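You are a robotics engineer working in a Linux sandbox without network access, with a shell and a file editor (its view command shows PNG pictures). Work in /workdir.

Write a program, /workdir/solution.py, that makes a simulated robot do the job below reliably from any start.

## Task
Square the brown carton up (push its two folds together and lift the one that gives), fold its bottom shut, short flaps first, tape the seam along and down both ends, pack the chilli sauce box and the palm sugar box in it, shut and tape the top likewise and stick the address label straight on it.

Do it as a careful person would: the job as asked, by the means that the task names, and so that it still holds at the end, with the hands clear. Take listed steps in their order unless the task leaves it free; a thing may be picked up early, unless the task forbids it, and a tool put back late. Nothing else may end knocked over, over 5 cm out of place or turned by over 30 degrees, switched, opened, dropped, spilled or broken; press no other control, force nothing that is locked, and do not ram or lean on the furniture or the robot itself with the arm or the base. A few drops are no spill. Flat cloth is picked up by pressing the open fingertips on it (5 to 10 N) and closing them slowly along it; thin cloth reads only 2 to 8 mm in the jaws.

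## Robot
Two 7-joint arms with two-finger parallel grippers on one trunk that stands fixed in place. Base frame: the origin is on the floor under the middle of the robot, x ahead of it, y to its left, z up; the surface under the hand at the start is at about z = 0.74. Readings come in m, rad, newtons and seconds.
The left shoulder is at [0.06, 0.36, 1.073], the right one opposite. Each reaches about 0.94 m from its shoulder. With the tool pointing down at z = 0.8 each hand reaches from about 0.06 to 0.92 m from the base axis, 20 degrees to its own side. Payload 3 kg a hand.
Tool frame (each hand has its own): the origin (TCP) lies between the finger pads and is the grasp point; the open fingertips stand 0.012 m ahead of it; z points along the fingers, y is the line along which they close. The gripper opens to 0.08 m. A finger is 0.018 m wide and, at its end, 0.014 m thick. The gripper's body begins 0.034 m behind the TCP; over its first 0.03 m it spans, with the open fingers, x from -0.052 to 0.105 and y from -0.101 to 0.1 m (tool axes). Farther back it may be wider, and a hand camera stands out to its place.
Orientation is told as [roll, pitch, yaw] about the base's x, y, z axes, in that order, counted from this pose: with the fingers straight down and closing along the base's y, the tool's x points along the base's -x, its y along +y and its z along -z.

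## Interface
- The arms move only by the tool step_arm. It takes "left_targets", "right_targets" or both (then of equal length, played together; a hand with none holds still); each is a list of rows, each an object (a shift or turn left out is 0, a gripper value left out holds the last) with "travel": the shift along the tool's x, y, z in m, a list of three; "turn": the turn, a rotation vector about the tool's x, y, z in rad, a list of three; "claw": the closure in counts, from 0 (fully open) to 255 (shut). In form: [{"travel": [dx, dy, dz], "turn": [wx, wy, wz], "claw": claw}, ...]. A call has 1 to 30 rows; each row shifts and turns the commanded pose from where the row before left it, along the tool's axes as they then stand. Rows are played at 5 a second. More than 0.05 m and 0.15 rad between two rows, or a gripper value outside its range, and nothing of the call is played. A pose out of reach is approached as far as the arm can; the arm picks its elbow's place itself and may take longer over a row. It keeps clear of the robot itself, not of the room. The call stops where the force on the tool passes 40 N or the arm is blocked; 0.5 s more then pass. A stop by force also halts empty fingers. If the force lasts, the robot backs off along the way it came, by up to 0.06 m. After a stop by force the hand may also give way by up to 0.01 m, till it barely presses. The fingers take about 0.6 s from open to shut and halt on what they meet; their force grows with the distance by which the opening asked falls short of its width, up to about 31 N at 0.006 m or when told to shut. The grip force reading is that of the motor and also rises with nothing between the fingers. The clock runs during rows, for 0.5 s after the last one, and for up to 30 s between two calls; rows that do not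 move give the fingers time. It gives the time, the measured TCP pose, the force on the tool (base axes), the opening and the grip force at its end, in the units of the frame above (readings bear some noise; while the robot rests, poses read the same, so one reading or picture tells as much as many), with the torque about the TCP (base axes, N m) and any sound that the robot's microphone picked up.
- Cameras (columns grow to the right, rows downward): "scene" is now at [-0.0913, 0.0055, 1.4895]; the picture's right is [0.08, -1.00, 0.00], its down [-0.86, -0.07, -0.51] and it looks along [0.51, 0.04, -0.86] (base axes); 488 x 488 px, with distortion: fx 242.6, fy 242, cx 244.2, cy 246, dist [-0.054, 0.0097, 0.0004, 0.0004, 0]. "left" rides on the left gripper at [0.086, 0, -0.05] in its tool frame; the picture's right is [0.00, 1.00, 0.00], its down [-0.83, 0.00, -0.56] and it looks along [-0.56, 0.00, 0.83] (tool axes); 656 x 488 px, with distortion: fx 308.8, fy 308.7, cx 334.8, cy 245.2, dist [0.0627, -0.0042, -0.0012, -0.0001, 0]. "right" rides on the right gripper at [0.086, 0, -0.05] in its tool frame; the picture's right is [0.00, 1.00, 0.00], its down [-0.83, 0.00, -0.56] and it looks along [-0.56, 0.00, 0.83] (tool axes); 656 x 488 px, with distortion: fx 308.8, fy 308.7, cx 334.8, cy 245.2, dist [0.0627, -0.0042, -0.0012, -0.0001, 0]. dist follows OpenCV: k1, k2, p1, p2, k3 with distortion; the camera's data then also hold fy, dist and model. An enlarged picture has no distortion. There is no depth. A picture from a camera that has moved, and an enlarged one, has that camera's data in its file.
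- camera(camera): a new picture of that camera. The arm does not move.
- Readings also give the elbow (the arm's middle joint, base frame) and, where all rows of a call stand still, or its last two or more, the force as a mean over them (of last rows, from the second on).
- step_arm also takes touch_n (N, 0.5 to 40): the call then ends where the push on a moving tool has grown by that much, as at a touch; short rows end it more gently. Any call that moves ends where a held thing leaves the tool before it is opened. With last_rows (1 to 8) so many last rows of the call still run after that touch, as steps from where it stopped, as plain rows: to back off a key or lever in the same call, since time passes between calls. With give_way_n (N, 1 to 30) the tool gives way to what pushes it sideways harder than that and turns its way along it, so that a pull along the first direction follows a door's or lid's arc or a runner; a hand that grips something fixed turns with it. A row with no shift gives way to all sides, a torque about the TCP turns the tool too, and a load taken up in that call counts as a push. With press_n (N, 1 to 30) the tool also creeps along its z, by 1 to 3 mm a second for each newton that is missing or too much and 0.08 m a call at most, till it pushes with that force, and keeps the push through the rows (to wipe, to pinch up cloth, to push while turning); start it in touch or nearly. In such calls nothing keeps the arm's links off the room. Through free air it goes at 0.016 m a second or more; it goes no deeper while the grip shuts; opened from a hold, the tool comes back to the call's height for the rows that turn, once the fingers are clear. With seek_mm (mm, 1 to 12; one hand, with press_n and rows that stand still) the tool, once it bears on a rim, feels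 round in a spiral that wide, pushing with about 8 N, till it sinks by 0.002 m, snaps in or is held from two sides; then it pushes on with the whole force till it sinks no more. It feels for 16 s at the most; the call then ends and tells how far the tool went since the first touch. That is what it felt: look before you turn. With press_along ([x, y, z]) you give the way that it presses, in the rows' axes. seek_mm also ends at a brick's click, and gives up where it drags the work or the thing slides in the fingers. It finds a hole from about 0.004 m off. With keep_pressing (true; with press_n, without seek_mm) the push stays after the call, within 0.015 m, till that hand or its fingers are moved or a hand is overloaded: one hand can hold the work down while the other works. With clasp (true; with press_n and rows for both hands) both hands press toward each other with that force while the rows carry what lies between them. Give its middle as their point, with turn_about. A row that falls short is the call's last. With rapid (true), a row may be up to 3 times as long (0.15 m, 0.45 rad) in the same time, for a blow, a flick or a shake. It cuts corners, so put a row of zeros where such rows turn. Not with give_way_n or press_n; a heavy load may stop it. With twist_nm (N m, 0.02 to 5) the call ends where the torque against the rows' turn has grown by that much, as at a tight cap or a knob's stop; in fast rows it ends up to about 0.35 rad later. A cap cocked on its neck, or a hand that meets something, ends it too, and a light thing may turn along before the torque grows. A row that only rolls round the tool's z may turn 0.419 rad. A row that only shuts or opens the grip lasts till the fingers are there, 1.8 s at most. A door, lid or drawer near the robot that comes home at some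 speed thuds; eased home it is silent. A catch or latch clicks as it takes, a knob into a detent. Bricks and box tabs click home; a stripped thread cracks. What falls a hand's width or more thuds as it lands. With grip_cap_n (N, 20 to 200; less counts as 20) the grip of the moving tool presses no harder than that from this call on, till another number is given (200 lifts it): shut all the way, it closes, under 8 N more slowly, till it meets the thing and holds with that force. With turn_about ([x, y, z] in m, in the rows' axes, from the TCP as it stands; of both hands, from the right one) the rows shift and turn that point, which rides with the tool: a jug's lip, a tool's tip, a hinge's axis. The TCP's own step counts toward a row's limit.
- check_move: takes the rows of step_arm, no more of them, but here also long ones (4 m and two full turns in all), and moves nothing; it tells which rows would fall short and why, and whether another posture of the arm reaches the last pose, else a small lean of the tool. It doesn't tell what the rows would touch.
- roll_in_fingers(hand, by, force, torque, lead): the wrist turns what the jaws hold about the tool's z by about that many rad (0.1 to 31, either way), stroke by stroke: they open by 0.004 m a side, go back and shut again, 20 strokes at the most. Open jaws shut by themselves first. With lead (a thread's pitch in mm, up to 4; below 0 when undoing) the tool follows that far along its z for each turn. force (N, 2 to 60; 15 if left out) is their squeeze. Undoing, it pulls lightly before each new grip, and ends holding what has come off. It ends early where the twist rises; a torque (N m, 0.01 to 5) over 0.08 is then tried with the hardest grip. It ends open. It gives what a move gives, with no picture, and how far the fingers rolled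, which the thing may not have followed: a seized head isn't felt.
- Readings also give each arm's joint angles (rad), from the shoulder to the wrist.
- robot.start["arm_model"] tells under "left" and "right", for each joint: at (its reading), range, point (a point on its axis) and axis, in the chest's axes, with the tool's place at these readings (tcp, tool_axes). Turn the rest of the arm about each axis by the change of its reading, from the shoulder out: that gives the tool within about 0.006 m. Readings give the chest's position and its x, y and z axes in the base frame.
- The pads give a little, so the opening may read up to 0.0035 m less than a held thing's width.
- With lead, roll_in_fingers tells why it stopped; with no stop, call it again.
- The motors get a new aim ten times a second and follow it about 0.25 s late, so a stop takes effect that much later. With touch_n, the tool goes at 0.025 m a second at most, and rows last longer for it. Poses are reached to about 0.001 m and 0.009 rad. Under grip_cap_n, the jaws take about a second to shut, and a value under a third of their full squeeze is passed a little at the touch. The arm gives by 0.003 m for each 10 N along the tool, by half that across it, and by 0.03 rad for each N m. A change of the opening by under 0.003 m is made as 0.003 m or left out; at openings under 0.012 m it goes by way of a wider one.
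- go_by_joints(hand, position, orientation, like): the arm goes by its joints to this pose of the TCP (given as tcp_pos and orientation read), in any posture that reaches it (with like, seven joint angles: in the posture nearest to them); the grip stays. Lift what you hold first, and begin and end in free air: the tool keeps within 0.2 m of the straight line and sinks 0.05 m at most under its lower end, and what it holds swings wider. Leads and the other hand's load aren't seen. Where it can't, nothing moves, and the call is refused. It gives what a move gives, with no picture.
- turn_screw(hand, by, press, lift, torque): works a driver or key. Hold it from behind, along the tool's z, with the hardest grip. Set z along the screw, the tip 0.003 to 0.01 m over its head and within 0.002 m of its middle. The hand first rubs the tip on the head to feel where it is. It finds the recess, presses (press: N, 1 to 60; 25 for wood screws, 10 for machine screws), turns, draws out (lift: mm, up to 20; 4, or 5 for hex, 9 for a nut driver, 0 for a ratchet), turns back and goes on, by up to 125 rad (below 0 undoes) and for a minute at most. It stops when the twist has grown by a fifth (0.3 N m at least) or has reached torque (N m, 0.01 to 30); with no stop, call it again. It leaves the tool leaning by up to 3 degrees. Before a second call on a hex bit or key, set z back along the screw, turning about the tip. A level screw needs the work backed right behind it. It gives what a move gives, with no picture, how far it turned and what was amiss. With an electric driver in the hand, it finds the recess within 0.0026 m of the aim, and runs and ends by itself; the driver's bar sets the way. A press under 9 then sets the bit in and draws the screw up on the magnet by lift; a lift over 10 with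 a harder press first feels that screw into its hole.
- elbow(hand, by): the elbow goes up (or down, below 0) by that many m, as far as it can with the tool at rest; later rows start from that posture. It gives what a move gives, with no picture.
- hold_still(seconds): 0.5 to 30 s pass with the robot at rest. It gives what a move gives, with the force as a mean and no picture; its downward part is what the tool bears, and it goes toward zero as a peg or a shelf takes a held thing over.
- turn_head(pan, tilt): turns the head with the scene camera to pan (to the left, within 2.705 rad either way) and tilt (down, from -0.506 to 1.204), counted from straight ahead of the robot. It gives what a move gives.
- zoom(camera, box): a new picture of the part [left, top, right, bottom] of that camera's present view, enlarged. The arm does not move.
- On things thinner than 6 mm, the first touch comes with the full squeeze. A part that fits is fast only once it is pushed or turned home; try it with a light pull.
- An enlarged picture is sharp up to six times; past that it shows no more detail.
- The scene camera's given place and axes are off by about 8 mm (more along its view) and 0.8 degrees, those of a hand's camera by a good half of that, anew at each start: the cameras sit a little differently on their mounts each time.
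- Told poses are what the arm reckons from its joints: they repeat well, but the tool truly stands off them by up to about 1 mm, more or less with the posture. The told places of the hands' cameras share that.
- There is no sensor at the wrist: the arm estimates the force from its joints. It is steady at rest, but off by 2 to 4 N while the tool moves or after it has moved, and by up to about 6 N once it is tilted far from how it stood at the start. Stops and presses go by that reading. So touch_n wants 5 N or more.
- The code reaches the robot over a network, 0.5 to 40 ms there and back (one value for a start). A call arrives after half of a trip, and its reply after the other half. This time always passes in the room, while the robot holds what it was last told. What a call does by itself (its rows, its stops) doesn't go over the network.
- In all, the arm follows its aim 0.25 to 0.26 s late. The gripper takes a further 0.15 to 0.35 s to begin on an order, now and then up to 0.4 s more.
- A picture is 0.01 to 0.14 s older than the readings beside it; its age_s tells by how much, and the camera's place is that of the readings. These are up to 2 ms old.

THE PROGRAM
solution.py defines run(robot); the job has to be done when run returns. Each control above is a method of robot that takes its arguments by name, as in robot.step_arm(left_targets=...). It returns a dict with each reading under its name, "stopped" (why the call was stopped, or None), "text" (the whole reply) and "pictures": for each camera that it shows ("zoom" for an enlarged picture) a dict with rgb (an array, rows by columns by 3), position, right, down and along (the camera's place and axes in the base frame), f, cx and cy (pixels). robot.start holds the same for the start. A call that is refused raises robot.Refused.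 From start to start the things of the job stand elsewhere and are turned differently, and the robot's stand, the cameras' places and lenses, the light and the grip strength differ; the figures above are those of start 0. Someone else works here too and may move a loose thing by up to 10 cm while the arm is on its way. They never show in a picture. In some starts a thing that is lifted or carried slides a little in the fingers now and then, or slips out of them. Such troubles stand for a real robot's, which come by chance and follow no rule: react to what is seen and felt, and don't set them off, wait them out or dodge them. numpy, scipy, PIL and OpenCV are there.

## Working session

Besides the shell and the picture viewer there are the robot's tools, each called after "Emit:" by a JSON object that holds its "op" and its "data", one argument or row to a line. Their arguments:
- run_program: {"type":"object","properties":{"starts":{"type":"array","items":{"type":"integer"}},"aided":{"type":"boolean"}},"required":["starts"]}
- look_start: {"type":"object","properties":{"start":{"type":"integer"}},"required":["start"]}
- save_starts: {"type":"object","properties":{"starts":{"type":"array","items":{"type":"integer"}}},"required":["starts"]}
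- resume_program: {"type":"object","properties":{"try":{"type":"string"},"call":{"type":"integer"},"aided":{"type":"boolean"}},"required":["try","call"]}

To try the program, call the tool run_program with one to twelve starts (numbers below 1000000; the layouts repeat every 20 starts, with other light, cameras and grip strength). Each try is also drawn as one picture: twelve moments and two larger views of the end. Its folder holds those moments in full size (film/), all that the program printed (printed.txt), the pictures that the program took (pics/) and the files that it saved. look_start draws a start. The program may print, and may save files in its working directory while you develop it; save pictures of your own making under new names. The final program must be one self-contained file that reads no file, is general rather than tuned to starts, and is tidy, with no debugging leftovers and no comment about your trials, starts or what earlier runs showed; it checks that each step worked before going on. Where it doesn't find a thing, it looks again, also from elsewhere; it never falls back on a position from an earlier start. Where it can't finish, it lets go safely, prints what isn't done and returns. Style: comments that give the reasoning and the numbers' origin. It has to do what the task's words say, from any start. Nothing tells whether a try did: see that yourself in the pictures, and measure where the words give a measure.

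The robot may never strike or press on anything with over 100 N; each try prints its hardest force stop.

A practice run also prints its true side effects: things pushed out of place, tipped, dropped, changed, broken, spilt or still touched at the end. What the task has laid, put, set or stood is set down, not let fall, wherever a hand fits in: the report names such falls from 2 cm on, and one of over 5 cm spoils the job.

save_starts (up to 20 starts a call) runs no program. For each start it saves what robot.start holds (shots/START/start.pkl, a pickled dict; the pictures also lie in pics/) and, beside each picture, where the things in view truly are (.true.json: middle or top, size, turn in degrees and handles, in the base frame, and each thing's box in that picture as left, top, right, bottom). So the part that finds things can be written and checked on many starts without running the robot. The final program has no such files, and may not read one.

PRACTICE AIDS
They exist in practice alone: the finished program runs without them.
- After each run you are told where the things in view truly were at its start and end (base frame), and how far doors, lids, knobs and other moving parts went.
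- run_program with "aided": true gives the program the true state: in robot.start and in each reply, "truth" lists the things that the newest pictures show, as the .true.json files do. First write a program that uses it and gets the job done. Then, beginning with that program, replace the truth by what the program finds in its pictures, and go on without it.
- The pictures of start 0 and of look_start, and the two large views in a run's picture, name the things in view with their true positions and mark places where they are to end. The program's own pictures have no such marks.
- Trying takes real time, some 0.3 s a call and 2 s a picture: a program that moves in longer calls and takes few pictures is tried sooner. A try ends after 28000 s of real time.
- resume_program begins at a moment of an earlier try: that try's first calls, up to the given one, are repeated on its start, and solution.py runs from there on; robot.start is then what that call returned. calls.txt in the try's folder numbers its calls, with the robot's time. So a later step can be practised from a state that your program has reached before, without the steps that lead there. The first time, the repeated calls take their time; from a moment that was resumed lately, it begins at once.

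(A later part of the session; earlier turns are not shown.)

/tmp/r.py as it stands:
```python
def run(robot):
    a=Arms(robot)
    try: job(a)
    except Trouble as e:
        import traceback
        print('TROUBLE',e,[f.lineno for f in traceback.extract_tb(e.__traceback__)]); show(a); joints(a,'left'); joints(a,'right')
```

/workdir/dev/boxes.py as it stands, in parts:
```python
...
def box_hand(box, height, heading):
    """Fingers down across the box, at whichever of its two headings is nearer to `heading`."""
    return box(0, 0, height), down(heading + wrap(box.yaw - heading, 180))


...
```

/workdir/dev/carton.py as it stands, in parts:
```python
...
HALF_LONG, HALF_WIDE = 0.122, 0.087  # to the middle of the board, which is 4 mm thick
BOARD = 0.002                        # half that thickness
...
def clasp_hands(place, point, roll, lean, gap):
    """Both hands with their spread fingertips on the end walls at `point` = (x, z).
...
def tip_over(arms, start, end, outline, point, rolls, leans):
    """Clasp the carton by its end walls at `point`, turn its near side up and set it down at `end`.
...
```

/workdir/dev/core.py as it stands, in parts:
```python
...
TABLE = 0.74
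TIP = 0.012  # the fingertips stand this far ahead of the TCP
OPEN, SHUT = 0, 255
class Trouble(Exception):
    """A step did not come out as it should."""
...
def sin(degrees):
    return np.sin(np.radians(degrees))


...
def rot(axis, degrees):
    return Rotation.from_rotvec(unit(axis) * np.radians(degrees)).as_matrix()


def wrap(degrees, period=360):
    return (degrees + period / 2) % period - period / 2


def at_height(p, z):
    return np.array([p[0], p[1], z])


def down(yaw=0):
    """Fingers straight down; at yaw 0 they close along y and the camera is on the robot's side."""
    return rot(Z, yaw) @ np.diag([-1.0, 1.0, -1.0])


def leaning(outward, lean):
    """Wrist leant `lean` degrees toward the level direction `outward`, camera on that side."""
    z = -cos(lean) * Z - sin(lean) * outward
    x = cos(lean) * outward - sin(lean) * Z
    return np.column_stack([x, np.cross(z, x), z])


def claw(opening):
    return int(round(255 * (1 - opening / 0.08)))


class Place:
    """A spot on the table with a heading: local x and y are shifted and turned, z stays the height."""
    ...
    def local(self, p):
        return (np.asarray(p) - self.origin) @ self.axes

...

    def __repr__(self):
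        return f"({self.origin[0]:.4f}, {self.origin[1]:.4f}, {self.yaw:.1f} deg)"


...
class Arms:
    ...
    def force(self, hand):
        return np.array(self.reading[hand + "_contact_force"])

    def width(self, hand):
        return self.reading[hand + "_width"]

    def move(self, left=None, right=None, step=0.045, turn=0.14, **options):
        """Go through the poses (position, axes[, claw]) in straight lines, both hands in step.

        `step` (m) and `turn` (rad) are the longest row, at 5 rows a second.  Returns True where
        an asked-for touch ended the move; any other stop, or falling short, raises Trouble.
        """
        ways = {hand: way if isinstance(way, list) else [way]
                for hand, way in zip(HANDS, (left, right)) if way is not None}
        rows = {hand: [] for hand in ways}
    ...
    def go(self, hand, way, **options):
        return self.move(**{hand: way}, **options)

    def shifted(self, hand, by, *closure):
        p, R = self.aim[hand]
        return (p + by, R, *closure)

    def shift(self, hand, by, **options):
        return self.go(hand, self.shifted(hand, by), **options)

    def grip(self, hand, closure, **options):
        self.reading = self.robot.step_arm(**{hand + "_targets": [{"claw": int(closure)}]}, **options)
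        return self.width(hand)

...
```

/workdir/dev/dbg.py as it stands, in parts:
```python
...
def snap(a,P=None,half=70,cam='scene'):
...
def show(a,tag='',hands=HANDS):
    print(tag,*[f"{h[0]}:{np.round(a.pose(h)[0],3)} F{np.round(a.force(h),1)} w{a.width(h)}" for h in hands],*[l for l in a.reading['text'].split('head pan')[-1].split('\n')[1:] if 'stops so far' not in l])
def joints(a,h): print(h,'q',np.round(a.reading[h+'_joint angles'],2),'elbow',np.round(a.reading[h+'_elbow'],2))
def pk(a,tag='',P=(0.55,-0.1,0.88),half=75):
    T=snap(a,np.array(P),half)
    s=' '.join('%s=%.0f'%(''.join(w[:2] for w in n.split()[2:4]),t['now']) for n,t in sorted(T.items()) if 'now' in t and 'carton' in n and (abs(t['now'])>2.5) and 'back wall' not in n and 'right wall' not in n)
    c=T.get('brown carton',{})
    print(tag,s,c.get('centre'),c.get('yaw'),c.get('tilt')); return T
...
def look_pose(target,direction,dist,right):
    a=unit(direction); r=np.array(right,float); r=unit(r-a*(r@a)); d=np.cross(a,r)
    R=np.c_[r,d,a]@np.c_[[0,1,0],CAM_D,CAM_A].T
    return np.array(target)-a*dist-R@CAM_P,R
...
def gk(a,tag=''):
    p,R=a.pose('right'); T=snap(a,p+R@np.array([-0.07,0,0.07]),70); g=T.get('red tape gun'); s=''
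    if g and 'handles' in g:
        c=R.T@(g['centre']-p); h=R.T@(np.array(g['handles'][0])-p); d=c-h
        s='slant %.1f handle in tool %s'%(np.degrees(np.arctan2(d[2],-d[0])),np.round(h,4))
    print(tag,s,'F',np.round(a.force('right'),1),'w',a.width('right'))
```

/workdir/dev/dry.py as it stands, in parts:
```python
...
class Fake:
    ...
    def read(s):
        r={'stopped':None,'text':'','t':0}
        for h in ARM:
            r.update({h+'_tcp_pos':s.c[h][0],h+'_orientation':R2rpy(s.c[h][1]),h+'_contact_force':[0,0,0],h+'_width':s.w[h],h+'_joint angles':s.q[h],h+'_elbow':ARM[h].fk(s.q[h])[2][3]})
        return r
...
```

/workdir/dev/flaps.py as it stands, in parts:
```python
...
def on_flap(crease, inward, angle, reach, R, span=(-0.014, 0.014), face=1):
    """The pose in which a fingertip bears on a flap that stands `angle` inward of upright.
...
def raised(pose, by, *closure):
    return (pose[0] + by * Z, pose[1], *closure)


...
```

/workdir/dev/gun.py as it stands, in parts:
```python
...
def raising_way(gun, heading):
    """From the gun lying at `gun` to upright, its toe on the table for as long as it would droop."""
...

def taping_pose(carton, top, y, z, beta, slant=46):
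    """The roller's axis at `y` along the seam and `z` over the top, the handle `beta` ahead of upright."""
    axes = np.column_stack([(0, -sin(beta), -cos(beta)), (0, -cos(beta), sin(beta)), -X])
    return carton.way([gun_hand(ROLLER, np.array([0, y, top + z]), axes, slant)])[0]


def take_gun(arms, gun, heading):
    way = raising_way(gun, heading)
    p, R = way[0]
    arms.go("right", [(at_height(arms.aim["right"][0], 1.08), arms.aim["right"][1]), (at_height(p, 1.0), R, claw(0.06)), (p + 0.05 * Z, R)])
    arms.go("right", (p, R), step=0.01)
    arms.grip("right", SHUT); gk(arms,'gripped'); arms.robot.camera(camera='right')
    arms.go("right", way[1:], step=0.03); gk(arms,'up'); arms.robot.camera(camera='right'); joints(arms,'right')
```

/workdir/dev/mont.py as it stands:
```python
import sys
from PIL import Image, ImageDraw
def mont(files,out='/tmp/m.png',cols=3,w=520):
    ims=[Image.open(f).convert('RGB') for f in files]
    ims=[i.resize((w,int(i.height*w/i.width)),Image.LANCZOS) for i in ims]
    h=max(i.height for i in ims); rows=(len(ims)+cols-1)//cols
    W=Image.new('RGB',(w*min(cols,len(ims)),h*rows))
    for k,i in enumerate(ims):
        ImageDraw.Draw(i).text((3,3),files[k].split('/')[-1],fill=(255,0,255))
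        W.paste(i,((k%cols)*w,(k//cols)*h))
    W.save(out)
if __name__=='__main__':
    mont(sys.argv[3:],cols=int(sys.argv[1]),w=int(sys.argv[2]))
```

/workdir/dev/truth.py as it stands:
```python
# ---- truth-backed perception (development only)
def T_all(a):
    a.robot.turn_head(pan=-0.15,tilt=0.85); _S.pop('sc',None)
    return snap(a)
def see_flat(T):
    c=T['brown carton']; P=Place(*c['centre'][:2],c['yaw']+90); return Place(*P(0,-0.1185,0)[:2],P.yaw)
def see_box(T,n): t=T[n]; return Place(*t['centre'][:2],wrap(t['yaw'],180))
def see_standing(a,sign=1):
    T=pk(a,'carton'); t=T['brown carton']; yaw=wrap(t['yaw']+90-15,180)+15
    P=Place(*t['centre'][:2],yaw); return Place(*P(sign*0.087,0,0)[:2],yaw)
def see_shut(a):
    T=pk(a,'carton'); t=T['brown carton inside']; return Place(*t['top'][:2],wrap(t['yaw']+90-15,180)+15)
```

View /tmp/m.png

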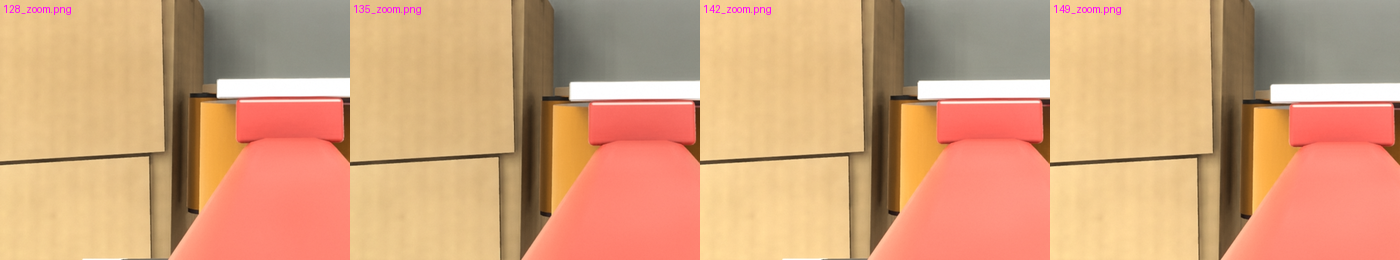

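```bash
cd /workdir/dev; cat > /tmp/x.py <<'E'
def job(a):
    c=Place(0.525,-0.072,14); top=0.931
    def tp(*k): return taping_pose(c,top,*k,slant=45.5)
    def do(steps,v=0.01):
        a.go('right',[tp(*s) for s in steps],step=v)
    def pr(t): print(t,np.round(c.axes.T@a.force('right'),1),a.width('right'),'L',np.round(c.axes.T@a.force('left'),1),a.reading['text'].split('heard')[1][:20] if 'heard' in a.reading['text'] else '')
    a.shift('left',-0.004*Z)
    B=-64
    do([(-0.15,-0.04,B)],0.02); joints(a,'right'); do([(-0.142,-0.04,B)],0.002); pr('free'); gk(a)
    for y in np.arange(-0.140,-0.1275,0.002):
        do([(y,-0.04,B)],0.001); pr(round(y,3))
    a.robot.camera(camera='right')
    for z in (-0.03,-0.02,-0.01):
        do([(y,z,B)],0.003); pr(z)
    a.robot.camera(camera='right')
    for s in ((-0.128,-0.002,-58),(-0.127,0.005,-48),(-0.122,0.009,-36),(-0.114,0.009,-20),(-0.09,0.008,-10),(-0.05,0.008,-10),(-0.01,0.008,-10)):
        do([s],0.006); pr(s)
    do([(-0.01,0.03,-10),(-0.05,0.04,-40)]); pr('up'); a.robot.camera(camera='right'); pk(a)
E
./mk.sh core.py dbg.py truth.py boxes.py carton.py flaps.py gun.py /tmp/r.py /tmp/x.py
```

```text
503 /workdir/solution.py
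```

Emit:
{"op": "resume_program", "data": {
  "try": "048_start21",
  "call": 90,
  "aided": true
}}

```text
start 21: the program ran to its end; ended at 169 s after 27 calls; force stops 0; side effects: kit carton back bottom is still touched; kit carton front bottom is still touched; kit tape gun is still touched; picture: runs/060_start21/film.png
truly, at the start (base frame, m): brown carton middle [0.568, -0.043, 0.742], turned -82.0 degrees; chilli sauce box middle [0.486, 0.154, 0.775], turned 1.0 degrees; brown carton inside top [0.524, -0.049, 0.828], turned -82.0 degrees; palm sugar box middle [0.529, 0.325, 0.765], turned 56.0 degrees; address label middle [0.673, 0.227, 0.815], turned -98.0 degrees; label feeder middle [0.699, 0.223, 0.777], turned -98.0 degrees; brown carton back wall middle [0.592, -0.211, 0.752], turned to 178.0 degrees (shut 90.0, open 0.0); brown carton back top flap middle [0.685, -0.198, 0.752], turned to 0.0 degrees (shut 90.0, open 0.0); brown carton front top flap middle [0.661, -0.029, 0.742], turned to 0.0 degrees (shut 90.0, open 0.0); brown carton left wall middle [0.564, -0.008, 0.749], turned to 2.0 degrees (shut 90.0, open 0.0); brown carton left top flap middle [0.653, 0.005, 0.749], turned to 0.0 degrees (shut 90.0, open 0.0); brown carton back bottom flap middle [0.499, -0.224, 0.752], turned to 0.0 degrees (shut 90.0, open 0.0); leaflet middle [0.899, -0.094, 0.873], turned -103.0 degrees; brown carton front bottom flap middle [0.476, -0.056, 0.742], turned to 0.0 degrees (shut 90.0, open 0.0); brown carton left bottom flap middle [0.474, -0.02, 0.749], turned to 0.0 degrees (shut 90.0, open 0.0); jar lid middle [0.615, 0.67, 0.755], turned -90.0 degrees
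truly, at the end (base frame, m): brown carton middle [0.441, -0.093, 0.876], turned -76.0 degrees; chilli sauce box middle [0.52, 0.426, 0.775], turned 0.0 degrees; brown carton inside top [0.525, -0.072, 0.921], turned -76.0 degrees; palm sugar box middle [0.529, 0.325, 0.765], turned 56.0 degrees; address label middle [0.673, 0.227, 0.815], turned -98.0 degrees; brown carton left bottom flap middle [0.505, 0.001, 0.923], turned to 90.0 degrees (shut 90.0, open 0.0); brown carton left wall middle [0.496, 0.043, 0.876], turned to 87.7 degrees (shut 90.0, open 0.0); brown carton front bottom flap middle [0.483, -0.082, 0.927], turned to 90.3 degrees (shut 90.0, open 0.0); brown carton back bottom flap middle [0.569, -0.067, 0.927], turned to 90.3 degrees (shut 90.0, open 0.0); red tape gun middle [0.568, -0.242, 1.041], turned 104.0 degrees; brown carton back wall middle [0.611, -0.056, 0.876], turned to 92.3 degrees (shut 90.0, open 0.0); brown carton right bottom flap middle [0.547, -0.151, 0.923], turned to 90.0 degrees (shut 90.0, open 0.0); brown carton left top flap middle [0.496, 0.043, 0.786], turned to 0.0 degrees (shut 90.0, open 0.0); brown carton front top flap middle [0.441, -0.093, 0.783], turned to -1.1 degrees (shut 90.0, open 0.0); brown carton back top flap middle [0.61, -0.057, 0.783], turned to 1.9 degrees (shut 90.0, open 0.0); brown carton right wall middle [0.556, -0.193, 0.876], turned to 87.7 degrees (shut 90.0, open 0.0)
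truly, parts that move: brown carton back wall turns from 90 (shut) to 0 (open) degrees: 178 at the start, 92.3 to 178 on the way, 92.3 at the end; brown carton back top flap turns from 90 (shut) to 0 (open) degrees: 0 at the start, 0 to 2.3 on the way, 1.9 at the end; brown carton front top flap turns from 90 (shut) to 0 (open) degrees: 0 at the start, -1.4 to 0 on the way, -1.1 at the end; brown carton left wall turns from 90 (shut) to 0 (open) degrees: 2 at the start, 2 to 87.7 on the way, 87.7 at the end; brown carton left top flap turns from 90 (shut) to 0 (open) degrees: 0 at the start, 0 to 0 on the way, 0 at the end; brown carton back bottom flap turns from 90 (shut) to 0 (open) degrees: 0 at the start, 0 to 90.3 on the way, 90.3 at the end; brown carton front bottom flap turns from 90 (shut) to 0 (open) degrees: 0 at the start, 0 to 90.3 on the way, 90.3 at the end; brown carton left bottom flap turns from 90 (shut) to 0 (open) degrees: 0 at the start, 0 to 90 on the way, 90 at the end
right q [-1.82  1.56  1.39  2.35 -0.57  0.47 -3.12] elbow [ 0.06 -0.69  1.06]
free [-1.4 -4.4 -5.4] 0.0221 L [-1.  -2.3 13.7] 
 slant 44.7 handle in tool [ 0.002  -0.      0.0067] F [-0.3 -4.6 -5.4] w 0.0221
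-0.14 [-1.1 -6.  -5.7] 0.0221 L [-1.9 -1.1 15.1] 
-0.138 [-1.8 -8.6 -4.9] 0.0221 L [-1.3 -1.9 14.1] : rip
-0.136 [-2.  -9.7 -4.8] 0.0221 L [-1.2 -1.8 14.1] 
-0.134 [-2.4 -9.9 -4.8] 0.0226 L [-1.  -1.5 14. ] 
-0.132 [ -2.5 -10.8  -5. ] 0.0228 L [-1.2 -1.1 14.2] 
-0.13 [ -3.  -10.9  -4.6] 0.023 L [-1.1 -1.1 14.5] 
-0.128 [ -3.  -11.3  -4.4] 0.0235 L [-1.  -1.2 14.2] 
-0.03 [-2.  -8.3 -4.9] 0.024 L [-1.3 -1.  14.2] 
-0.02 [-1.7 -7.7 -5.1] 0.024 L [-1.4 -1.1 14.2] 
-0.01 [-2.  -8.1 -5.1] 0.024 L [-0.9 -1.  14.1] : rip
(-0.128, -0.002, -58) [-1.6 -6.3 -4. ] 0.024 L [-1.  -1.5 14.1] 
(-0.127, 0.005, -48) [-0.9 -5.3 -3.7] 0.0238 L [-1.  -1.2 14.1] 
(-0.122, 0.009, -36) [-0.6 -5.8 -3.1] 0.0238 L [-1.2 -1.2 14.2] : rip
(-0.114, 0.009, -20) [-1.1 -6.2 -1.7] 0.024 L [-0.7 -1.6 13.7] : rip
(-0.09, 0.008, -10) [-1.8 -7.   3.8] 0.0259 L [-0.8 -2.8 13.1] 
(-0.05, 0.008, -10) [-1.3 -6.6  0.9] 0.0314 L [-1.4 -1.3 13.6] : rip
(-0.01, 0.008, -10) [-0.9 -9.5 -1.1] 0.037 L [-1.1 -1.4 14. ] 
up [-1.6 -3.2 -3.8] 0.0221 L [-1.5 -1.  13. ] : snap
 babo=90 frbo=90 lebo=90 lewa=88 ribo=90 [0.441, -0.093, 0.876] -76.0 90
```

```bash
cd /workdir; rm -f /tmp/m.png; python3 dev/mont.py 3 480 $(ls runs/060_start21/pics/*.png | grep -v scene)
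```

```text
(no output)
```

View /tmp/m.png

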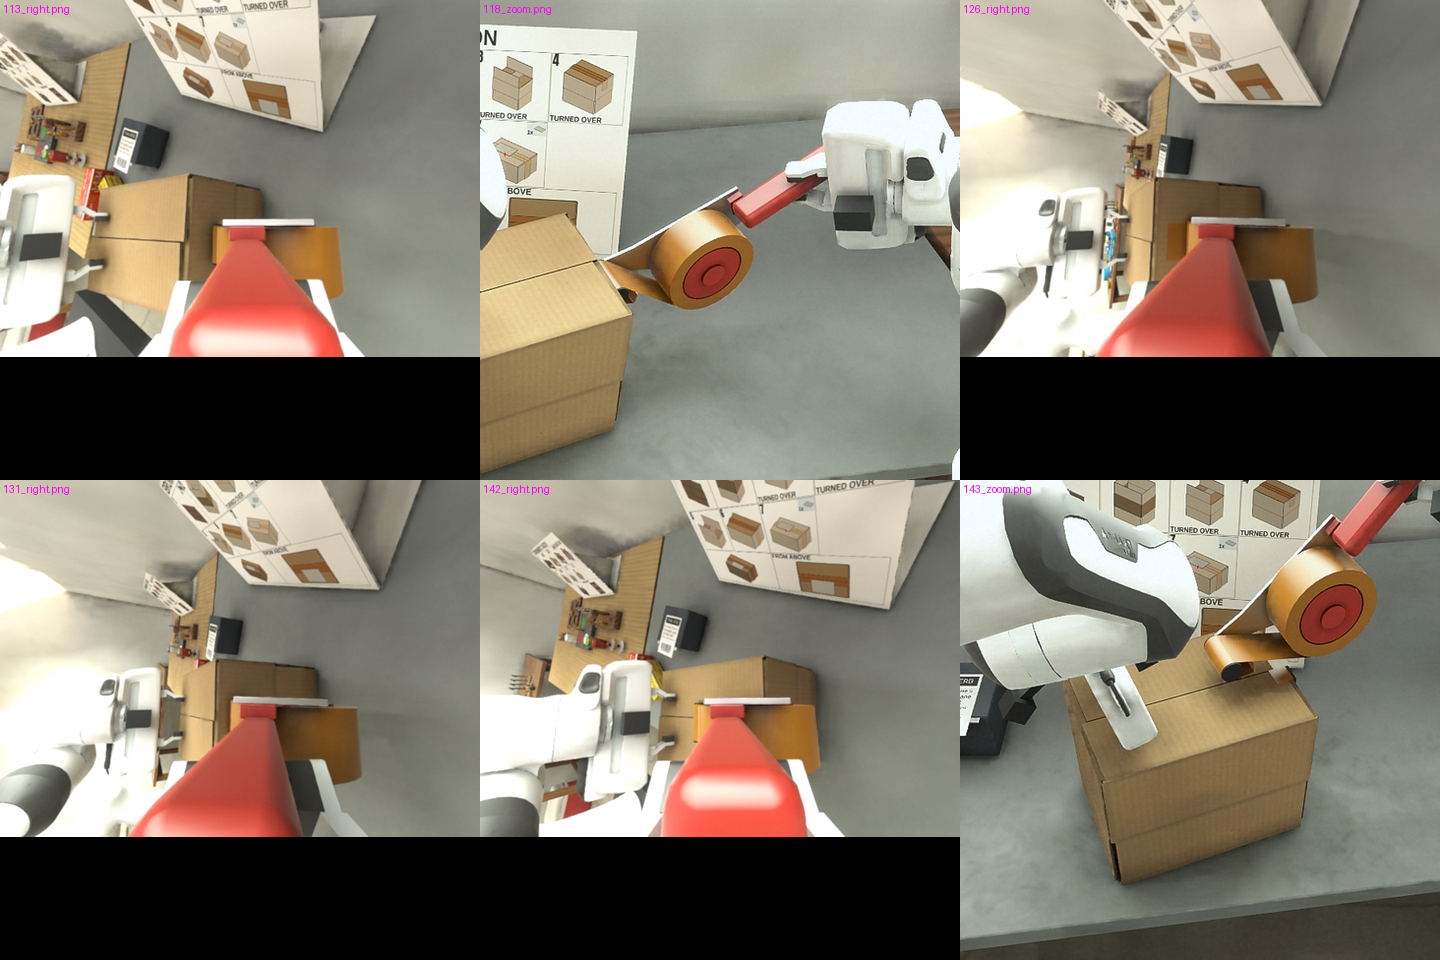

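```bash
cd /workdir/dev; cat > /tmp/x.py <<'E'
def job(a):
    c=Place(0.526,-0.075,14); top=0.931
    def tp(*k): return taping_pose(c,top,*k,slant=45)
    def do(steps,v=0.01):
        a.go('right',[tp(*s) for s in steps],step=v)
    def heard(): return a.reading['text'].split('heard')[1][:20] if 'heard' in a.reading['text'] else ''
    def pr(t): print(t,np.round(c.axes.T@a.force('right'),1),a.width('right'),heard())
    R=c.axes@leaning(Y,35); hold=on_flap(np.array([0,0.085,0.927]),-X,90,0,leaning(Y,35))
    a.go('left',c.way([raised(hold,-0.004)]),step=0.004,turn=0.05); show(a,'hold',['left'])
    B=-62
    do([(-0.15,-0.04,B)],0.02); do([(-0.142,-0.04,B)],0.002); pr('free')
    for y in np.arange(-0.1405,-0.1275,0.0015):
        do([(y,-0.04,B)],0.001); pr(round(y,4))
        if 'rip' in heard(): break
    y+=0.001
    for z in (-0.04,-0.03,-0.02,-0.01,0):
        do([(y,z,B)],0.003); pr(z)
    for s in ((y,0.012,-55),(-0.128,0.02,-25),(-0.112,0.018,5),(-0.112,0.009,5),(-0.05,0.009,5),(0.02,0.009,5)):
        do([s],0.01); pr(s)
    for s in ((0.02,0.03,0),(-0.01,0.05,-10),(-0.05,0.06,-10),(-0.1,0.06,-10),(-0.2,0.05,-10)):
        do([s],0.02); pr(s)
    pk(a)
    way=raising_way(Place(0.695,-0.485,22),14)
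    a.go('right',way[::-1],step=0.03); a.grip('right',claw(0.06)); a.shift('right',0.1*Z)
    a.shift('left',0.1*Z); pk(a)
    a.go('right',look_pose(c(0,-0.124,0.9),c.axes@(0,0.7,-0.7),0.25,c.axes@X)); snap(a,c(0,-0.1,0.91),130,'right')
E
./mk.sh core.py dbg.py truth.py boxes.py carton.py flaps.py gun.py /tmp/r.py /tmp/x.py
```

```text
511 /workdir/solution.py
```

Emit:
{"op": "resume_program", "data": {
  "try": "048_start21",
  "call": 90,
  "aided": true
}}

```text
start 21: the program ran to its end; ended at 166 s after 23 calls; force stops 0; side effects: kit carton back bottom is still touched; kit carton front bottom is still touched; kit tape gun is still touched; picture: runs/061_start21/film.png
truly, at the start (base frame, m): brown carton middle [0.568, -0.043, 0.742], turned -82.0 degrees; chilli sauce box middle [0.486, 0.154, 0.775], turned 1.0 degrees; brown carton inside top [0.524, -0.049, 0.828], turned -82.0 degrees; palm sugar box middle [0.529, 0.325, 0.765], turned 56.0 degrees; address label middle [0.673, 0.227, 0.815], turned -98.0 degrees; label feeder middle [0.699, 0.223, 0.777], turned -98.0 degrees; brown carton back wall middle [0.592, -0.211, 0.752], turned to 178.0 degrees (shut 90.0, open 0.0); brown carton back top flap middle [0.685, -0.198, 0.752], turned to 0.0 degrees (shut 90.0, open 0.0); brown carton front top flap middle [0.661, -0.029, 0.742], turned to 0.0 degrees (shut 90.0, open 0.0); brown carton left wall middle [0.564, -0.008, 0.749], turned to 2.0 degrees (shut 90.0, open 0.0); brown carton left top flap middle [0.653, 0.005, 0.749], turned to 0.0 degrees (shut 90.0, open 0.0); brown carton back bottom flap middle [0.499, -0.224, 0.752], turned to 0.0 degrees (shut 90.0, open 0.0); leaflet middle [0.899, -0.094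, 0.873], turned -103.0 degrees; brown carton front bottom flap middle [0.476, -0.056, 0.742], turned to 0.0 degrees (shut 90.0, open 0.0); brown carton left bottom flap middle [0.474, -0.02, 0.749], turned to 0.0 degrees (shut 90.0, open 0.0); jar lid middle [0.615, 0.67, 0.755], turned -90.0 degrees
truly, at the end (base frame, m): brown carton middle [0.439, -0.082, 0.877], turned -77.0 degrees; chilli sauce box middle [0.52, 0.426, 0.775], turned 0.0 degrees; brown carton inside top [0.524, -0.063, 0.921], turned -77.0 degrees; palm sugar box middle [0.529, 0.325, 0.765], turned 56.0 degrees; address label middle [0.673, 0.227, 0.815], turned -98.0 degrees; brown carton left bottom flap middle [0.506, 0.01, 0.923], turned to 90.0 degrees (shut 90.0, open 0.0); brown carton left wall middle [0.498, 0.052, 0.876], turned to 87.7 degrees (shut 90.0, open 0.0); brown carton front bottom flap middle [0.481, -0.073, 0.927], turned to 90.3 degrees (shut 90.0, open 0.0); brown carton back bottom flap middle [0.568, -0.06, 0.927], turned to 90.3 degrees (shut 90.0, open 0.0); red tape gun middle [0.536, -0.109, 1.085], turned -71.0 degrees; brown carton back wall middle [0.61, -0.051, 0.877], turned to 92.3 degrees (shut 90.0, open 0.0); brown carton right bottom flap middle [0.544, -0.143, 0.924], turned to 90.0 degrees (shut 90.0, open 0.0); brown carton left top flap middle [0.498, 0.052, 0.786], turned to 0.0 degrees (shut 90.0, open 0.0); brown carton front top flap middle [0.438, -0.083, 0.783], turned to -2.0 degrees (shut 90.0, open 0.0); brown carton right wall middle [0.552, -0.185, 0.877], turned to 87.7 degrees (shut 90.0, open 0.0); label feeder middle [0.699, 0.223, 0.777], turned -98.0 degrees
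truly, parts that move: brown carton back wall turns from 90 (shut) to 0 (open) degrees: 178 at the start, 92.3 to 178 on the way, 92.3 at the end; brown carton back top flap turns from 90 (shut) to 0 (open) degrees: 0 at the start, 0 to 4.8 on the way, 3.7 at the end; brown carton front top flap turns from 90 (shut) to 0 (open) degrees: 0 at the start, -2.9 to 0 on the way, -2 at the end; brown carton left wall turns from 90 (shut) to 0 (open) degrees: 2 at the start, 2 to 87.7 on the way, 87.7 at the end; brown carton left top flap turns from 90 (shut) to 0 (open) degrees: 0 at the start, 0 to 0 on the way, 0 at the end; brown carton back bottom flap turns from 90 (shut) to 0 (open) degrees: 0 at the start, 0 to 90.3 on the way, 90.3 at the end; brown carton front bottom flap turns from 90 (shut) to 0 (open) degrees: 0 at the start, 0 to 90.3 on the way, 90.3 at the end; brown carton left bottom flap turns from 90 (shut) to 0 (open) degrees: 0 at the start, 0 to 90 on the way, 90 at the end
hold l:[0.504 0.012 0.944] F[ 0.  -6.  18.9] w0.0598
free [-1.9 -2.9 -4.2] 0.0221 
-0.1405 [-1.6 -2.9 -4.3] 0.0221 
-0.139 [-1.7 -3.3 -4.4] 0.0221 
-0.1375 [-1.6 -3.9 -4.9] 0.0221 
-0.136 [-2.  -4.6 -5.3] 0.0221 
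-0.1345 [-1.8 -4.8 -5. ] 0.0221 
-0.133 [-1.9 -4.8 -5. ] 0.0221 
-0.1315 [-1.9 -5.1 -4.6] 0.0221 
-0.13 [-1.6 -7.1 -4.7] 0.0221 
-0.1285 [-1.2 -9.1 -4.4] 0.0221 : rip
-0.04 [ -1.5 -10.3  -4.2] 0.0221 
-0.03 [-1.6 -6.9 -4.7] 0.0221 
-0.02 [-0.8 -6.5 -4.3] 0.0221 
-0.01 [-0.4 -7.2 -4.1] 0.0221 
0 [-1.3 -6.1 -4.5] 0.0221 
(np.float64(-0.1275), 0.012, -55) [-0.3 -3.8 -4.4] 0.0221 
(-0.128, 0.02, -25) [-1.  -3.8 -4.7] 0.0221 : rip
(-0.112, 0.018, 5) [-0.2 -0.9 -2.1] 0.0221 
(-0.112, 0.009, 5) [-0.6 -0.3 -1.2] 0.0221 
(-0.05, 0.009, 5) [ 0.3 -0.8 -0.1] 0.0221 : rip
TROUBLE right hand out of reach, approached as far as the arm can: row 6 (row 6: the arm would meet the other arm; short by 0.01 m and 0.0 rad) [478, 502, 488, 152, 144]
 l:[0.504 0.011 0.944] F[-1.  -6.4 14.7] w0.0598 r:[ 0.524 -0.087  1.18 ] F[ 0.1 -1.8 -0.1] w0.0221 heard: rip
left q [ 1.5   0.22 -0.85  2.33  1.35  0.52 -1.8 ] elbow [0.13 0.24 1.37]
right q [-1.89  0.45  2.51  2.38 -1.08  0.62 -2.09] elbow [ 0.08 -0.45  1.39]
```

```bash
cd /workdir; rm -f /tmp/m.png; python3 dev/mont.py 3 480 $(ls runs/061_start21/pics/*zoom.png)
```

```text
ls: cannot access 'runs/061_start21/pics/*zoom.png': No such file or directory
Traceback (most recent call last):
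  File "/workdir/dev/mont.py", line 13, in <module>
    mont(sys.argv[3:],cols=int(sys.argv[1]),w=int(sys.argv[2]))
    ~~~~^^^^^^^^^^^^^^^^^^^^^^^^^^^^^^^^^^^^^^^^^^^^^^^^^^^^^^^
  File "/workdir/dev/mont.py", line 6, in mont
    h=max(i.height for i in ims); rows=(len(ims)+cols-1)//cols
ValueError: max() iterable argument is empty
```

View /tmp/m.png

```text
The path /tmp/m.png does not exist. Please provide a valid path.
```

```bash
cd /workdir/dev; tail -3 ../runs/061_start21/calls.txt; cat > /tmp/x.py <<'E'
def turn_hands(place, half, top, gap):
    poses = []
    for side in (1, -1):
        R = leaning(side * Y, 15)
        poses += place.way([(np.array([0, side * (half + gap), top - 0.025]) - R @ (-0.009, 0, TIP), R, OPEN)])
    return poses
def quarter(a, start, end, half, top):
    ps=turn_hands(start,half,top,0.015)
    a.move(*[[raised(p,0.1,OPEN),p] for p in ps])
    a.move(*turn_hands(start,half,top,-0.002),step=0.004); show(a,'clasp')
    ways=[]
    for s in np.linspace(0,1,10)[1:]:
        ways.append(turn_hands(Place(*(start.origin+s*(end.origin-start.origin))[:2],start.yaw+s*(end.yaw-start.yaw)),half,top,-0.002))
    a.move(*map(list,zip(*ways)),step=0.02); show(a,'turned'); joints(a,'left'); joints(a,'right')
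    ps=turn_hands(end,half,top,0.015)
    a.move(*ps,step=0.005); a.move(*[raised(p,0.1) for p in ps])
    ways=[]
    return 
def job(a):
    c=Place(0.524,-0.066,13); top=0.931
    def tp(*k): return taping_pose(c,top,*k,slant=45)
    def do(steps,v=0.01):
        a.go('right',[tp(*s) for s in steps],step=v)
    def heard(): return a.reading['text'].split('heard')[1][:20] if 'heard' in a.reading['text'] else ''
    def pr(t): print(t,np.round(c.axes.T@a.force('right'),1),a.width('right'),heard())
    a.go('left',[a.shifted('left',np.array([0,0.03,0.05])),(np.array([0.45,0.36,1.05]),down(-30))])
    for s in ((0.06,0.009,5),(0.112,0.009,5),(0.112,0.03,0),(0.06,0.04,-10),(0,0.04,-10),(-0.1,0.04,-10),(-0.2,0.03,-10)):
        do([s],0.015); pr(s)
    pk(a)
    way=raising_way(Place(0.695,-0.485,22),14)
    a.go('right',way[::-1],step=0.03); a.grip('right',claw(0.06)); a.shift('right',0.1*Z)
    a.go('right',[(at_height(a.aim['right'][0],1.0),down(20)),look_pose(c(0,-0.124,0.9),c.axes@(0,0.7,-0.7),0.25,c.axes@-X)]); snap(a,c(0,-0.1,0.91),130,'right')
    quarter(a,c,Place(0.53,-0.08,60),0.124,top); pk(a)
    back=[turn_hands(Place(0.53,-0.08,y),0.14,top+0.1,0) for y in (30,0,-30)]
    a.move(*map(list,zip(*back)))
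    quarter(a,Place(0.53,-0.08,-30),Place(0.53,-0.08,60),0.089,top); pk(a)
    a.move(*map(list,zip(*back)))
    quarter(a,Place(0.53,-0.08,-30),Place(0.53,-0.08,15),0.124,top); pk(a)
E
./mk.sh core.py dbg.py truth.py boxes.py carton.py flaps.py gun.py /tmp/r.py /tmp/x.py
```

```text
111 162.1 s step_arm
112 164.0 s step_arm
113 165.7 s step_arm
523 /workdir/solution.py
```

Emit:
{"op": "resume_program", "data": {
  "try": "061_start21",
  "call": 113,
  "aided": true
}}

```text
start 21: the program ran to its end; ended at 232 s after 37 calls; force stops 0; side effects: none; picture: runs/062_start21/film.png
truly, at the start (base frame, m): brown carton middle [0.568, -0.043, 0.742], turned -82.0 degrees; chilli sauce box middle [0.486, 0.154, 0.775], turned 1.0 degrees; brown carton inside top [0.524, -0.049, 0.828], turned -82.0 degrees; palm sugar box middle [0.529, 0.325, 0.765], turned 56.0 degrees; address label middle [0.673, 0.227, 0.815], turned -98.0 degrees; label feeder middle [0.699, 0.223, 0.777], turned -98.0 degrees; brown carton back wall middle [0.592, -0.211, 0.752], turned to 178.0 degrees (shut 90.0, open 0.0); brown carton back top flap middle [0.685, -0.198, 0.752], turned to 0.0 degrees (shut 90.0, open 0.0); brown carton front top flap middle [0.661, -0.029, 0.742], turned to 0.0 degrees (shut 90.0, open 0.0); brown carton left wall middle [0.564, -0.008, 0.749], turned to 2.0 degrees (shut 90.0, open 0.0); brown carton left top flap middle [0.653, 0.005, 0.749], turned to 0.0 degrees (shut 90.0, open 0.0); brown carton back bottom flap middle [0.499, -0.224, 0.752], turned to 0.0 degrees (shut 90.0, open 0.0); leaflet middle [0.899, -0.094, 0.873], turned -103.0 degrees; brown carton front bottom flap middle [0.476, -0.056, 0.742],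 turned to 0.0 degrees (shut 90.0, open 0.0); brown carton left bottom flap middle [0.474, -0.02, 0.749], turned to 0.0 degrees (shut 90.0, open 0.0); jar lid middle [0.615, 0.67, 0.755], turned -90.0 degrees
truly, at the end (base frame, m): brown carton middle [0.619, -0.054, 0.876], turned 107.0 degrees; chilli sauce box middle [0.52, 0.426, 0.775], turned 0.0 degrees; brown carton inside top [0.536, -0.08, 0.921], turned 107.0 degrees; palm sugar box middle [0.529, 0.325, 0.765], turned 56.0 degrees; address label middle [0.673, 0.227, 0.815], turned -98.0 degrees; brown carton right bottom flap middle [0.511, -0.002, 0.923], turned to 89.9 degrees (shut 90.0, open 0.0); brown carton left bottom flap middle [0.559, -0.151, 0.923], turned to 89.9 degrees (shut 90.0, open 0.0); brown carton right wall middle [0.5, 0.04, 0.876], turned to 87.7 degrees (shut 90.0, open 0.0); brown carton left wall middle [0.57, -0.193, 0.876], turned to 87.7 degrees (shut 90.0, open 0.0); brown carton back bottom flap middle [0.492, -0.086, 0.927], turned to 90.1 degrees (shut 90.0, open 0.0); brown carton front bottom flap middle [0.578, -0.067, 0.927], turned to 90.2 degrees (shut 90.0, open 0.0); brown carton back wall middle [0.451, -0.098, 0.876], turned to 92.3 degrees (shut 90.0, open 0.0); brown carton right top flap middle [0.5, 0.04, 0.787], turned to 0.0 degrees (shut 90.0, open 0.0); brown carton left top flap middle [0.57, -0.193, 0.787], turned to 0.0 degrees (shut 90.0, open 0.0); brown carton back top flap middle [0.452, -0.098, 0.783], turned to 0.7 degrees (shut 90.0, open 0.0); brown carton front top flap middle [0.618, -0.055, 0.783], turned to 1.0 degrees (shut 90.0, open 0.0)
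truly, parts that move: brown carton back wall turns from 90 (shut) to 0 (open) degrees: 178 at the start, 92.3 to 178 on the way, 92.3 at the end; brown carton back top flap turns from 90 (shut) to 0 (open) degrees: 0 at the start, 0 to 4.8 on the way, 0.7 at the end; brown carton front top flap turns from 90 (shut) to 0 (open) degrees: 0 at the start, -2.9 to 1.2 on the way, 1 at the end; brown carton left wall turns from 90 (shut) to 0 (open) degrees: 2 at the start, 2 to 87.7 on the way, 87.7 at the end; brown carton left top flap turns from 90 (shut) to 0 (open) degrees: 0 at the start, 0 to 0 on the way, 0 at the end; brown carton back bottom flap turns from 90 (shut) to 0 (open) degrees: 0 at the start, 0 to 90.3 on the way, 90.1 at the end; brown carton front bottom flap turns from 90 (shut) to 0 (open) degrees: 0 at the start, 0 to 90.3 on the way, 90.2 at the end; brown carton left bottom flap turns from 90 (shut) to 0 (open) degrees: 0 at the start, 0 to 90 on the way, 89.9 at the end
(0.06, 0.009, 5) [-0.7 -1.2  7.3] 0.0221 : rip
(0.112, 0.009, 5) [ 0.2 -1.3  5.6] 0.0221 : rip
(0.112, 0.03, 0) [-0.2  0.  -3.4] 0.0221 
(0.06, 0.04, -10) [-2.  -1.9 -3. ] 0.0221 
(0, 0.04, -10) [-0.7 -2.  -2.6] 0.0221 : snap
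(-0.1, 0.04, -10) [-0.9 -0.4 -4.1] 0.0221 
(-0.2, 0.03, -10) [-0.7 -1.9 -3.6] 0.0221 
 babo=90 frbo=90 lebo=90 lewa=88 ribo=90 [0.437, -0.079, 0.876] -77.0 90
clasp l:[0.493 0.068 0.909] F[-0.3  2.6 -0.3] w0.0799 r:[ 0.555 -0.198  0.916] F[ 1.6 -4.1 -0.2] w0.0799
turned l:[ 0.411 -0.01   0.909] F[-2.3  0.3 -0.1] w0.0799 r:[ 0.648 -0.148  0.915] F[ 4.3 -1.7  0.3] w0.0799
left q [ 1.52  0.12 -0.69  2.52 -0.02  0.29  0.33] elbow [0.12 0.26 1.38]
right q [-0.71  1.17  1.36  1.69 -0.92  1.38 -1.77] elbow [ 0.34 -0.49  1.18]
 babo=90 frbo=90 lebo=90 lewa=88 ribo=90 [0.483, -0.153, 0.876] -30.0 90
clasp l:[0.579 0.008 0.908] F[ 0.4  1.8 -0.4] w0.0797 r:[ 0.48  -0.166  0.915] F[-0.9 -1.2  0.3] w0.0799
turned l:[ 0.443 -0.028  0.908] F[ 1.6  1.1 -2.7] w0.0797 r:[ 0.616 -0.13   0.915] F[ 0.1 -1.8  0.3] w0.0799
left q [ 2.74 -0.48 -1.98  2.33 -1.    0.57  0.99] elbow [0.25 0.36 1.34]
right q [-0.72  1.08  1.33  1.81 -0.85  1.29 -1.75] elbow [ 0.33 -0.49  1.2 ]
 babo=90 frbo=90 lebo=90 lewa=88 ribo=90 [0.609, -0.114, 0.876] 60.0 90
clasp l:[0.596 0.04  0.908] F[ 2.5  5.  -0.7] w0.0799 r:[ 0.463 -0.196  0.916] F[-1.6 -3.5  0. ] w0.0799
turned l:[0.494 0.052 0.909] F[ 2.1  0.4 -0.5] w0.0797 r:[ 0.566 -0.21   0.916] F[-0.1 -0.7  0.6] w0.0799
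left q [ 2.3  -0.93 -1.74  2.32 -1.15  0.79 -0.01] elbow [0.29 0.5  1.25]
right q [-1.12  0.82  1.37  2.25 -0.75  0.86 -1.11] elbow [ 0.24 -0.54  1.28]
 babo=90 frbo=90 lebo=90 lewa=88 ribo=90 [0.619, -0.054, 0.876] 107.0 90
```

```bash
cd /workdir; rm -f /tmp/m.png; python3 dev/mont.py 3 440 $(ls runs/062_start21/pics/*zoom.png)
```

```text
(no output)
```

View /tmp/m.png

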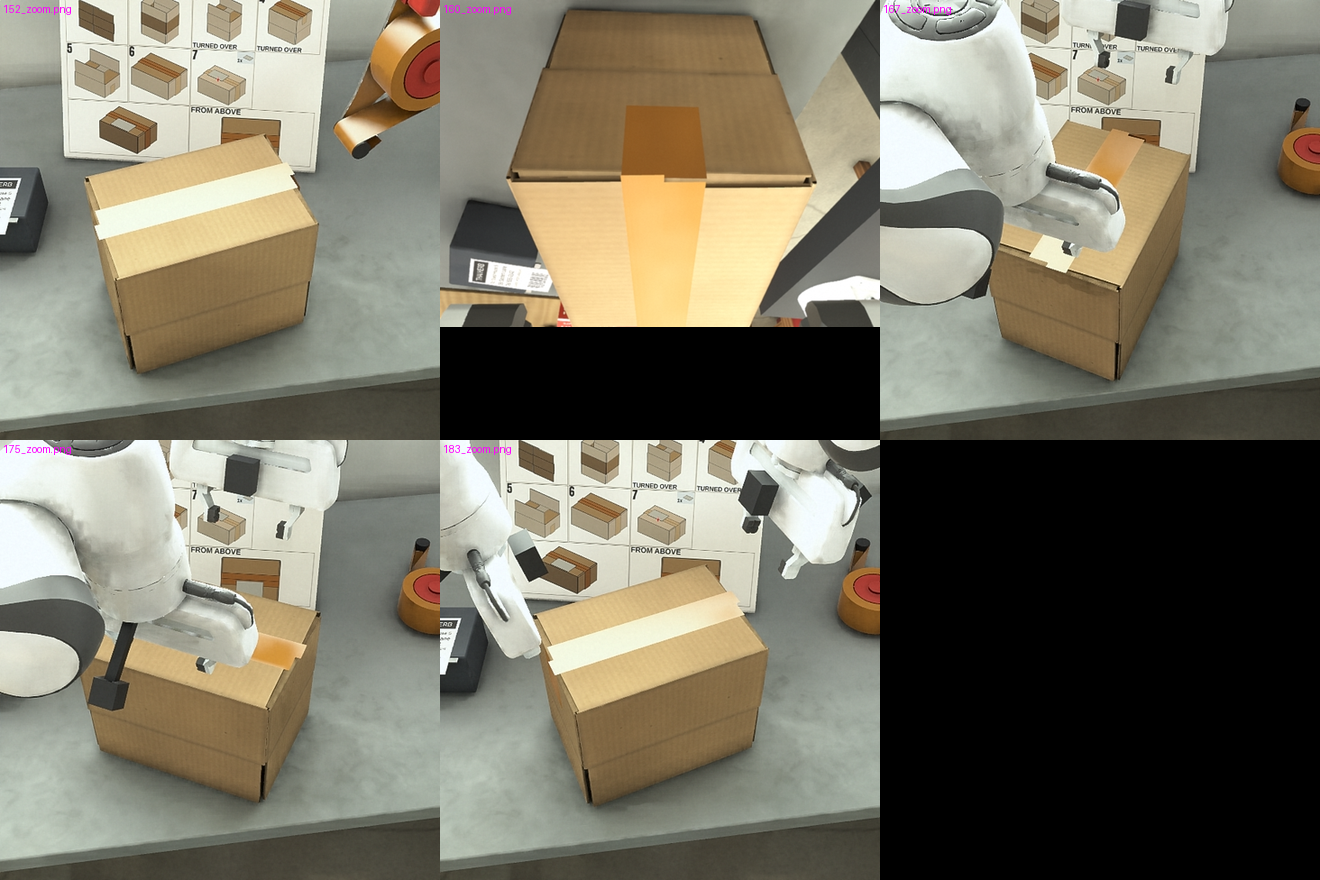

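```bash
cd /workdir/dev; tail -1 ../runs/062_start21/calls.txt
python3 - <<'E'
import re
s=open('core.py').read()
s=s.replace('''    def move(self, left=None''','''    def heard(self, sound):
        return any(sound in line for line in self.reading["text"].splitlines() if line.startswith("heard"))

    def move(self, left=None''')
s=s.replace('''    def __repr__(self):''','''    def toward(self, other, share):
        spot = self.origin + share * (other.origin - self.origin)
        return Place(*spot[:2], self.yaw + share * (other.yaw - self.yaw))

    def turned(self, degrees):
        return Place(*self.origin[:2], self.yaw + degrees)

    def __repr__(self):''')
open('core.py','w').write(s)
s=open('carton.py').read()
s+='''

def side_hands(place, half, top, gap):
    """Both hands pointing down, their open fingers flat on the two walls that lie `half` from the middle."""
    return place.way([(np.array([0, side * (half + gap), top - 0.025]) - R @ (-0.009, 0, TIP), R, OPEN)
                      for side in (1, -1) for R in [leaning(side * Y, 15)]])


def swivel(arms, start, end, half, top):
    """Take the shut carton between both hands and slide it from `start` to `end`."""
    now = np.degrees(np.arctan2(*(arms.aim["left"][0] - arms.aim["right"][0])[:2]))
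    if abs(now + start.yaw) > 35:
        over = [side_hands(start.turned(-share * (now + start.yaw)), 0.15, top + 0.1, 0) for share in (2 / 3, 1 / 3)]
        arms.move(*map(list, zip(*over)))
    arms.move(*[[raised(pose, 0.1, OPEN), pose] for pose in side_hands(start, half, top, 0.015)])
    arms.move(*side_hands(start, half, top, -0.002), step=0.004); show(arms,'clasp')
    way = [side_hands(start.toward(end, share), half, top, -0.002) for share in np.linspace(0, 1, 10)[1:]]
    arms.move(*map(list, zip(*way)), step=0.02); show(arms,'swivelled')
    clear = side_hands(end, half, top, 0.015)
    arms.move(*clear, step=0.005)
    arms.move(*[raised(pose, 0.1) for pose in clear])


def turn_round(arms, carton, work, top):
    """Swap the carton's ends in three turns, as the arms would cross beyond about 60 degrees."""
    swivel(arms, carton, work.turned(45), HALF_LONG + BOARD, top)
    swivel(arms, work.turned(-45), work.turned(45), HALF_WIDE + BOARD, top)
    swivel(arms, work.turned(-45), work, HALF_LONG + BOARD, top)
'''
open('carton.py','w').write(s)
s=open('gun.py').read()
s=s.replace('slant=46','slant=45')
s+='''

def hold_seam(arms, carton, top):
    pose = on_flap(np.array([0, 0.075, top - 2 * BOARD]), -X, 90, 0, leaning(Y, 15))
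    arms.go("left", carton.way([raised(pose, 0.06, claw(0.06)), raised(pose, 0.005)]))
    arms.go("left", carton.way([raised(pose, -0.004)]), step=0.003)


def lay_strip(arms, carton, top, until):
    def roll(*points, step):
        arms.go("right", [taping_pose(carton, top, *point) for point in points], step=step)

    wall = -(HALF_LONG + BOARD + 0.012)
    roll((wall - 0.03, -0.04, -30), (wall - 0.015, -0.04, -62), step=0.03); joints(arms,'right')
    for y in np.arange(wall - 0.006, wall + 0.012, 0.0015):
        roll((y, -0.04, -62), step=0.0015)
        if arms.heard("rip"):
            break
    else:
        raise Trouble("the tape does not take on the end wall")
    show(arms,'rip at %.4f'%y,['right'])
    roll((y + 0.0005, -0.035, -62), (y + 0.0005, 0, -62), step=0.004)
    roll((y, 0.014, -55), (y + 0.008, 0.02, -25), (-0.112, 0.018, 5), step=0.015)
    roll((-0.112, 0.009, 5), step=0.003); show(arms,'on top',['right'])
    roll((-0.06, 0.009, 5), step=0.01); show(arms,'-0.06',['right'])
    if until > -0.06:
        arms.go("left", [arms.shifted("left", carton.axes @ (0, 0.02, 0.05)), (carton(0, 0.42, top + 0.12), carton.axes @ leaning(Y, 15))])
        roll((until, 0.009, 5), step=0.012); show(arms,'end',['right'])
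    roll((until, 0.03, 0), (min(until - 0.13, -0.2), 0.04, -10), step=0.025); show(arms,'off',['right'])


def put_gun(arms, gun, heading):
    arms.go("right", raising_way(gun, heading)[::-1], step=0.03)
    arms.grip("right", claw(0.06))
    arms.go("right", [arms.shifted("right", 0.1 * Z), (at_height(arms.aim["right"][0], 1.05), down(gun.yaw))])
'''
open('gun.py','w').write(s)
open('boxes.py','a').write('''

def pack_box(arms, box, size, carton, side, roll, height):
    p, R = box_hand(box, TABLE + size[2] - 0.004, -45)
    arms.go("left", [(at_height(p, 1.03), R, OPEN), (p + 0.04 * Z, R)])
    arms.go("left", (p, R), step=0.015)
    arms.grip("left", SHUT); show(arms,'gripped',['left'])
    level, S = carton.axes @ down(-90), carton.axes @ rot(Y, -side * roll) @ down(-90)
    q = carton(side * 0.028, -0.02, height)
    arms.go("left", [(at_height(p, 1.02), R), (carton(0, -0.02, 1.02), level), (carton(0.01*side, -0.02, 0.92), level), (at_height(q, 0.88), S)], step=0.03); show(arms,'over',['left'])
    arms.go("left", (q, S), step=0.006); show(arms,'down',['left']); pk(arms)
    arms.grip("left", claw(size[1] + 0.008))
    arms.go("left", [(q + 0.03 * Z - 0.005*side*carton.axes@X, S)], step=0.006)
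    arms.go("left", [(carton(0, -0.02, 0.92), level), (carton(0, -0.02, 1.02), level)]); show(arms,'out',['left'])
''')
s=open('truth.py').read()
s=s.replace("def see_shut(a):\n    T=pk(a,'carton'); t=T['brown carton inside']; return Place(*t['top'][:2],wrap(t['yaw']+90-15,180)+15)",
"""def see_shut(a):
    T=pk(a,'carton'); t=T['brown carton']; i=T.get('brown carton inside'); P=Place(*t['centre'][:2],t['yaw']+90)
    sh=T['brown carton left wall']['now']-90 if 'brown carton left wall' in T else 0
    s=np.sign(P.local(i['top'])[0]); d=Place(*P(s*0.087,s*0.087*sin(sh),0)[:2],wrap(P.yaw-15,180)+15); print('carton',d,[np.round(d.local(T['brown carton %s wall'%n]['centre'])[:2],4) for n in ('left','right') if 'brown carton %s wall'%n in T]); return d""")
open('truth.py','w').write(s)
E
cat > /tmp/x.py <<'E'
def job(a):
    work=Place(0.53,-0.08,15); top=0.931; gun=Place(0.695,-0.485,22)
    c=see_shut(a)
    hold_seam(a,c,top); take_gun(a,gun,c.yaw); lay_strip(a,c,top,-0.06); put_gun(a,gun,c.yaw)
    a.shift('left',0.1*Z); c=see_shut(a)
    a.move(*clasp_hands(c,(-0.05,1.05),90,-30,0.1)); joints(a,'left'); joints(a,'right')
    tip_over(a,c,work,(0.089,0.191),(-0.05,0.877),(90,180),(0,0))
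    a.move(*clasp_hands(work,(0.0155,0.87),135,0,0.05))
    tip_over(a,work,work,(0.0955,0.178),(0.0155,0.87),(90,180),(0,20))
    a.move([a.shifted('left',work.axes@(0,0.05,0.2)),(work(0,0.25,1.08),work.axes@down(0))],[a.shifted('right',work.axes@(0,-0.05,0.2)),(work(0,-0.25,1.08),work.axes@down(0))])
    c=see_shut(a)
E
./mk.sh core.py dbg.py truth.py boxes.py carton.py flaps.py gun.py /tmp/r.py /tmp/x.py
```

```text
150 232.3 s zoom
585 /workdir/solution.py
```

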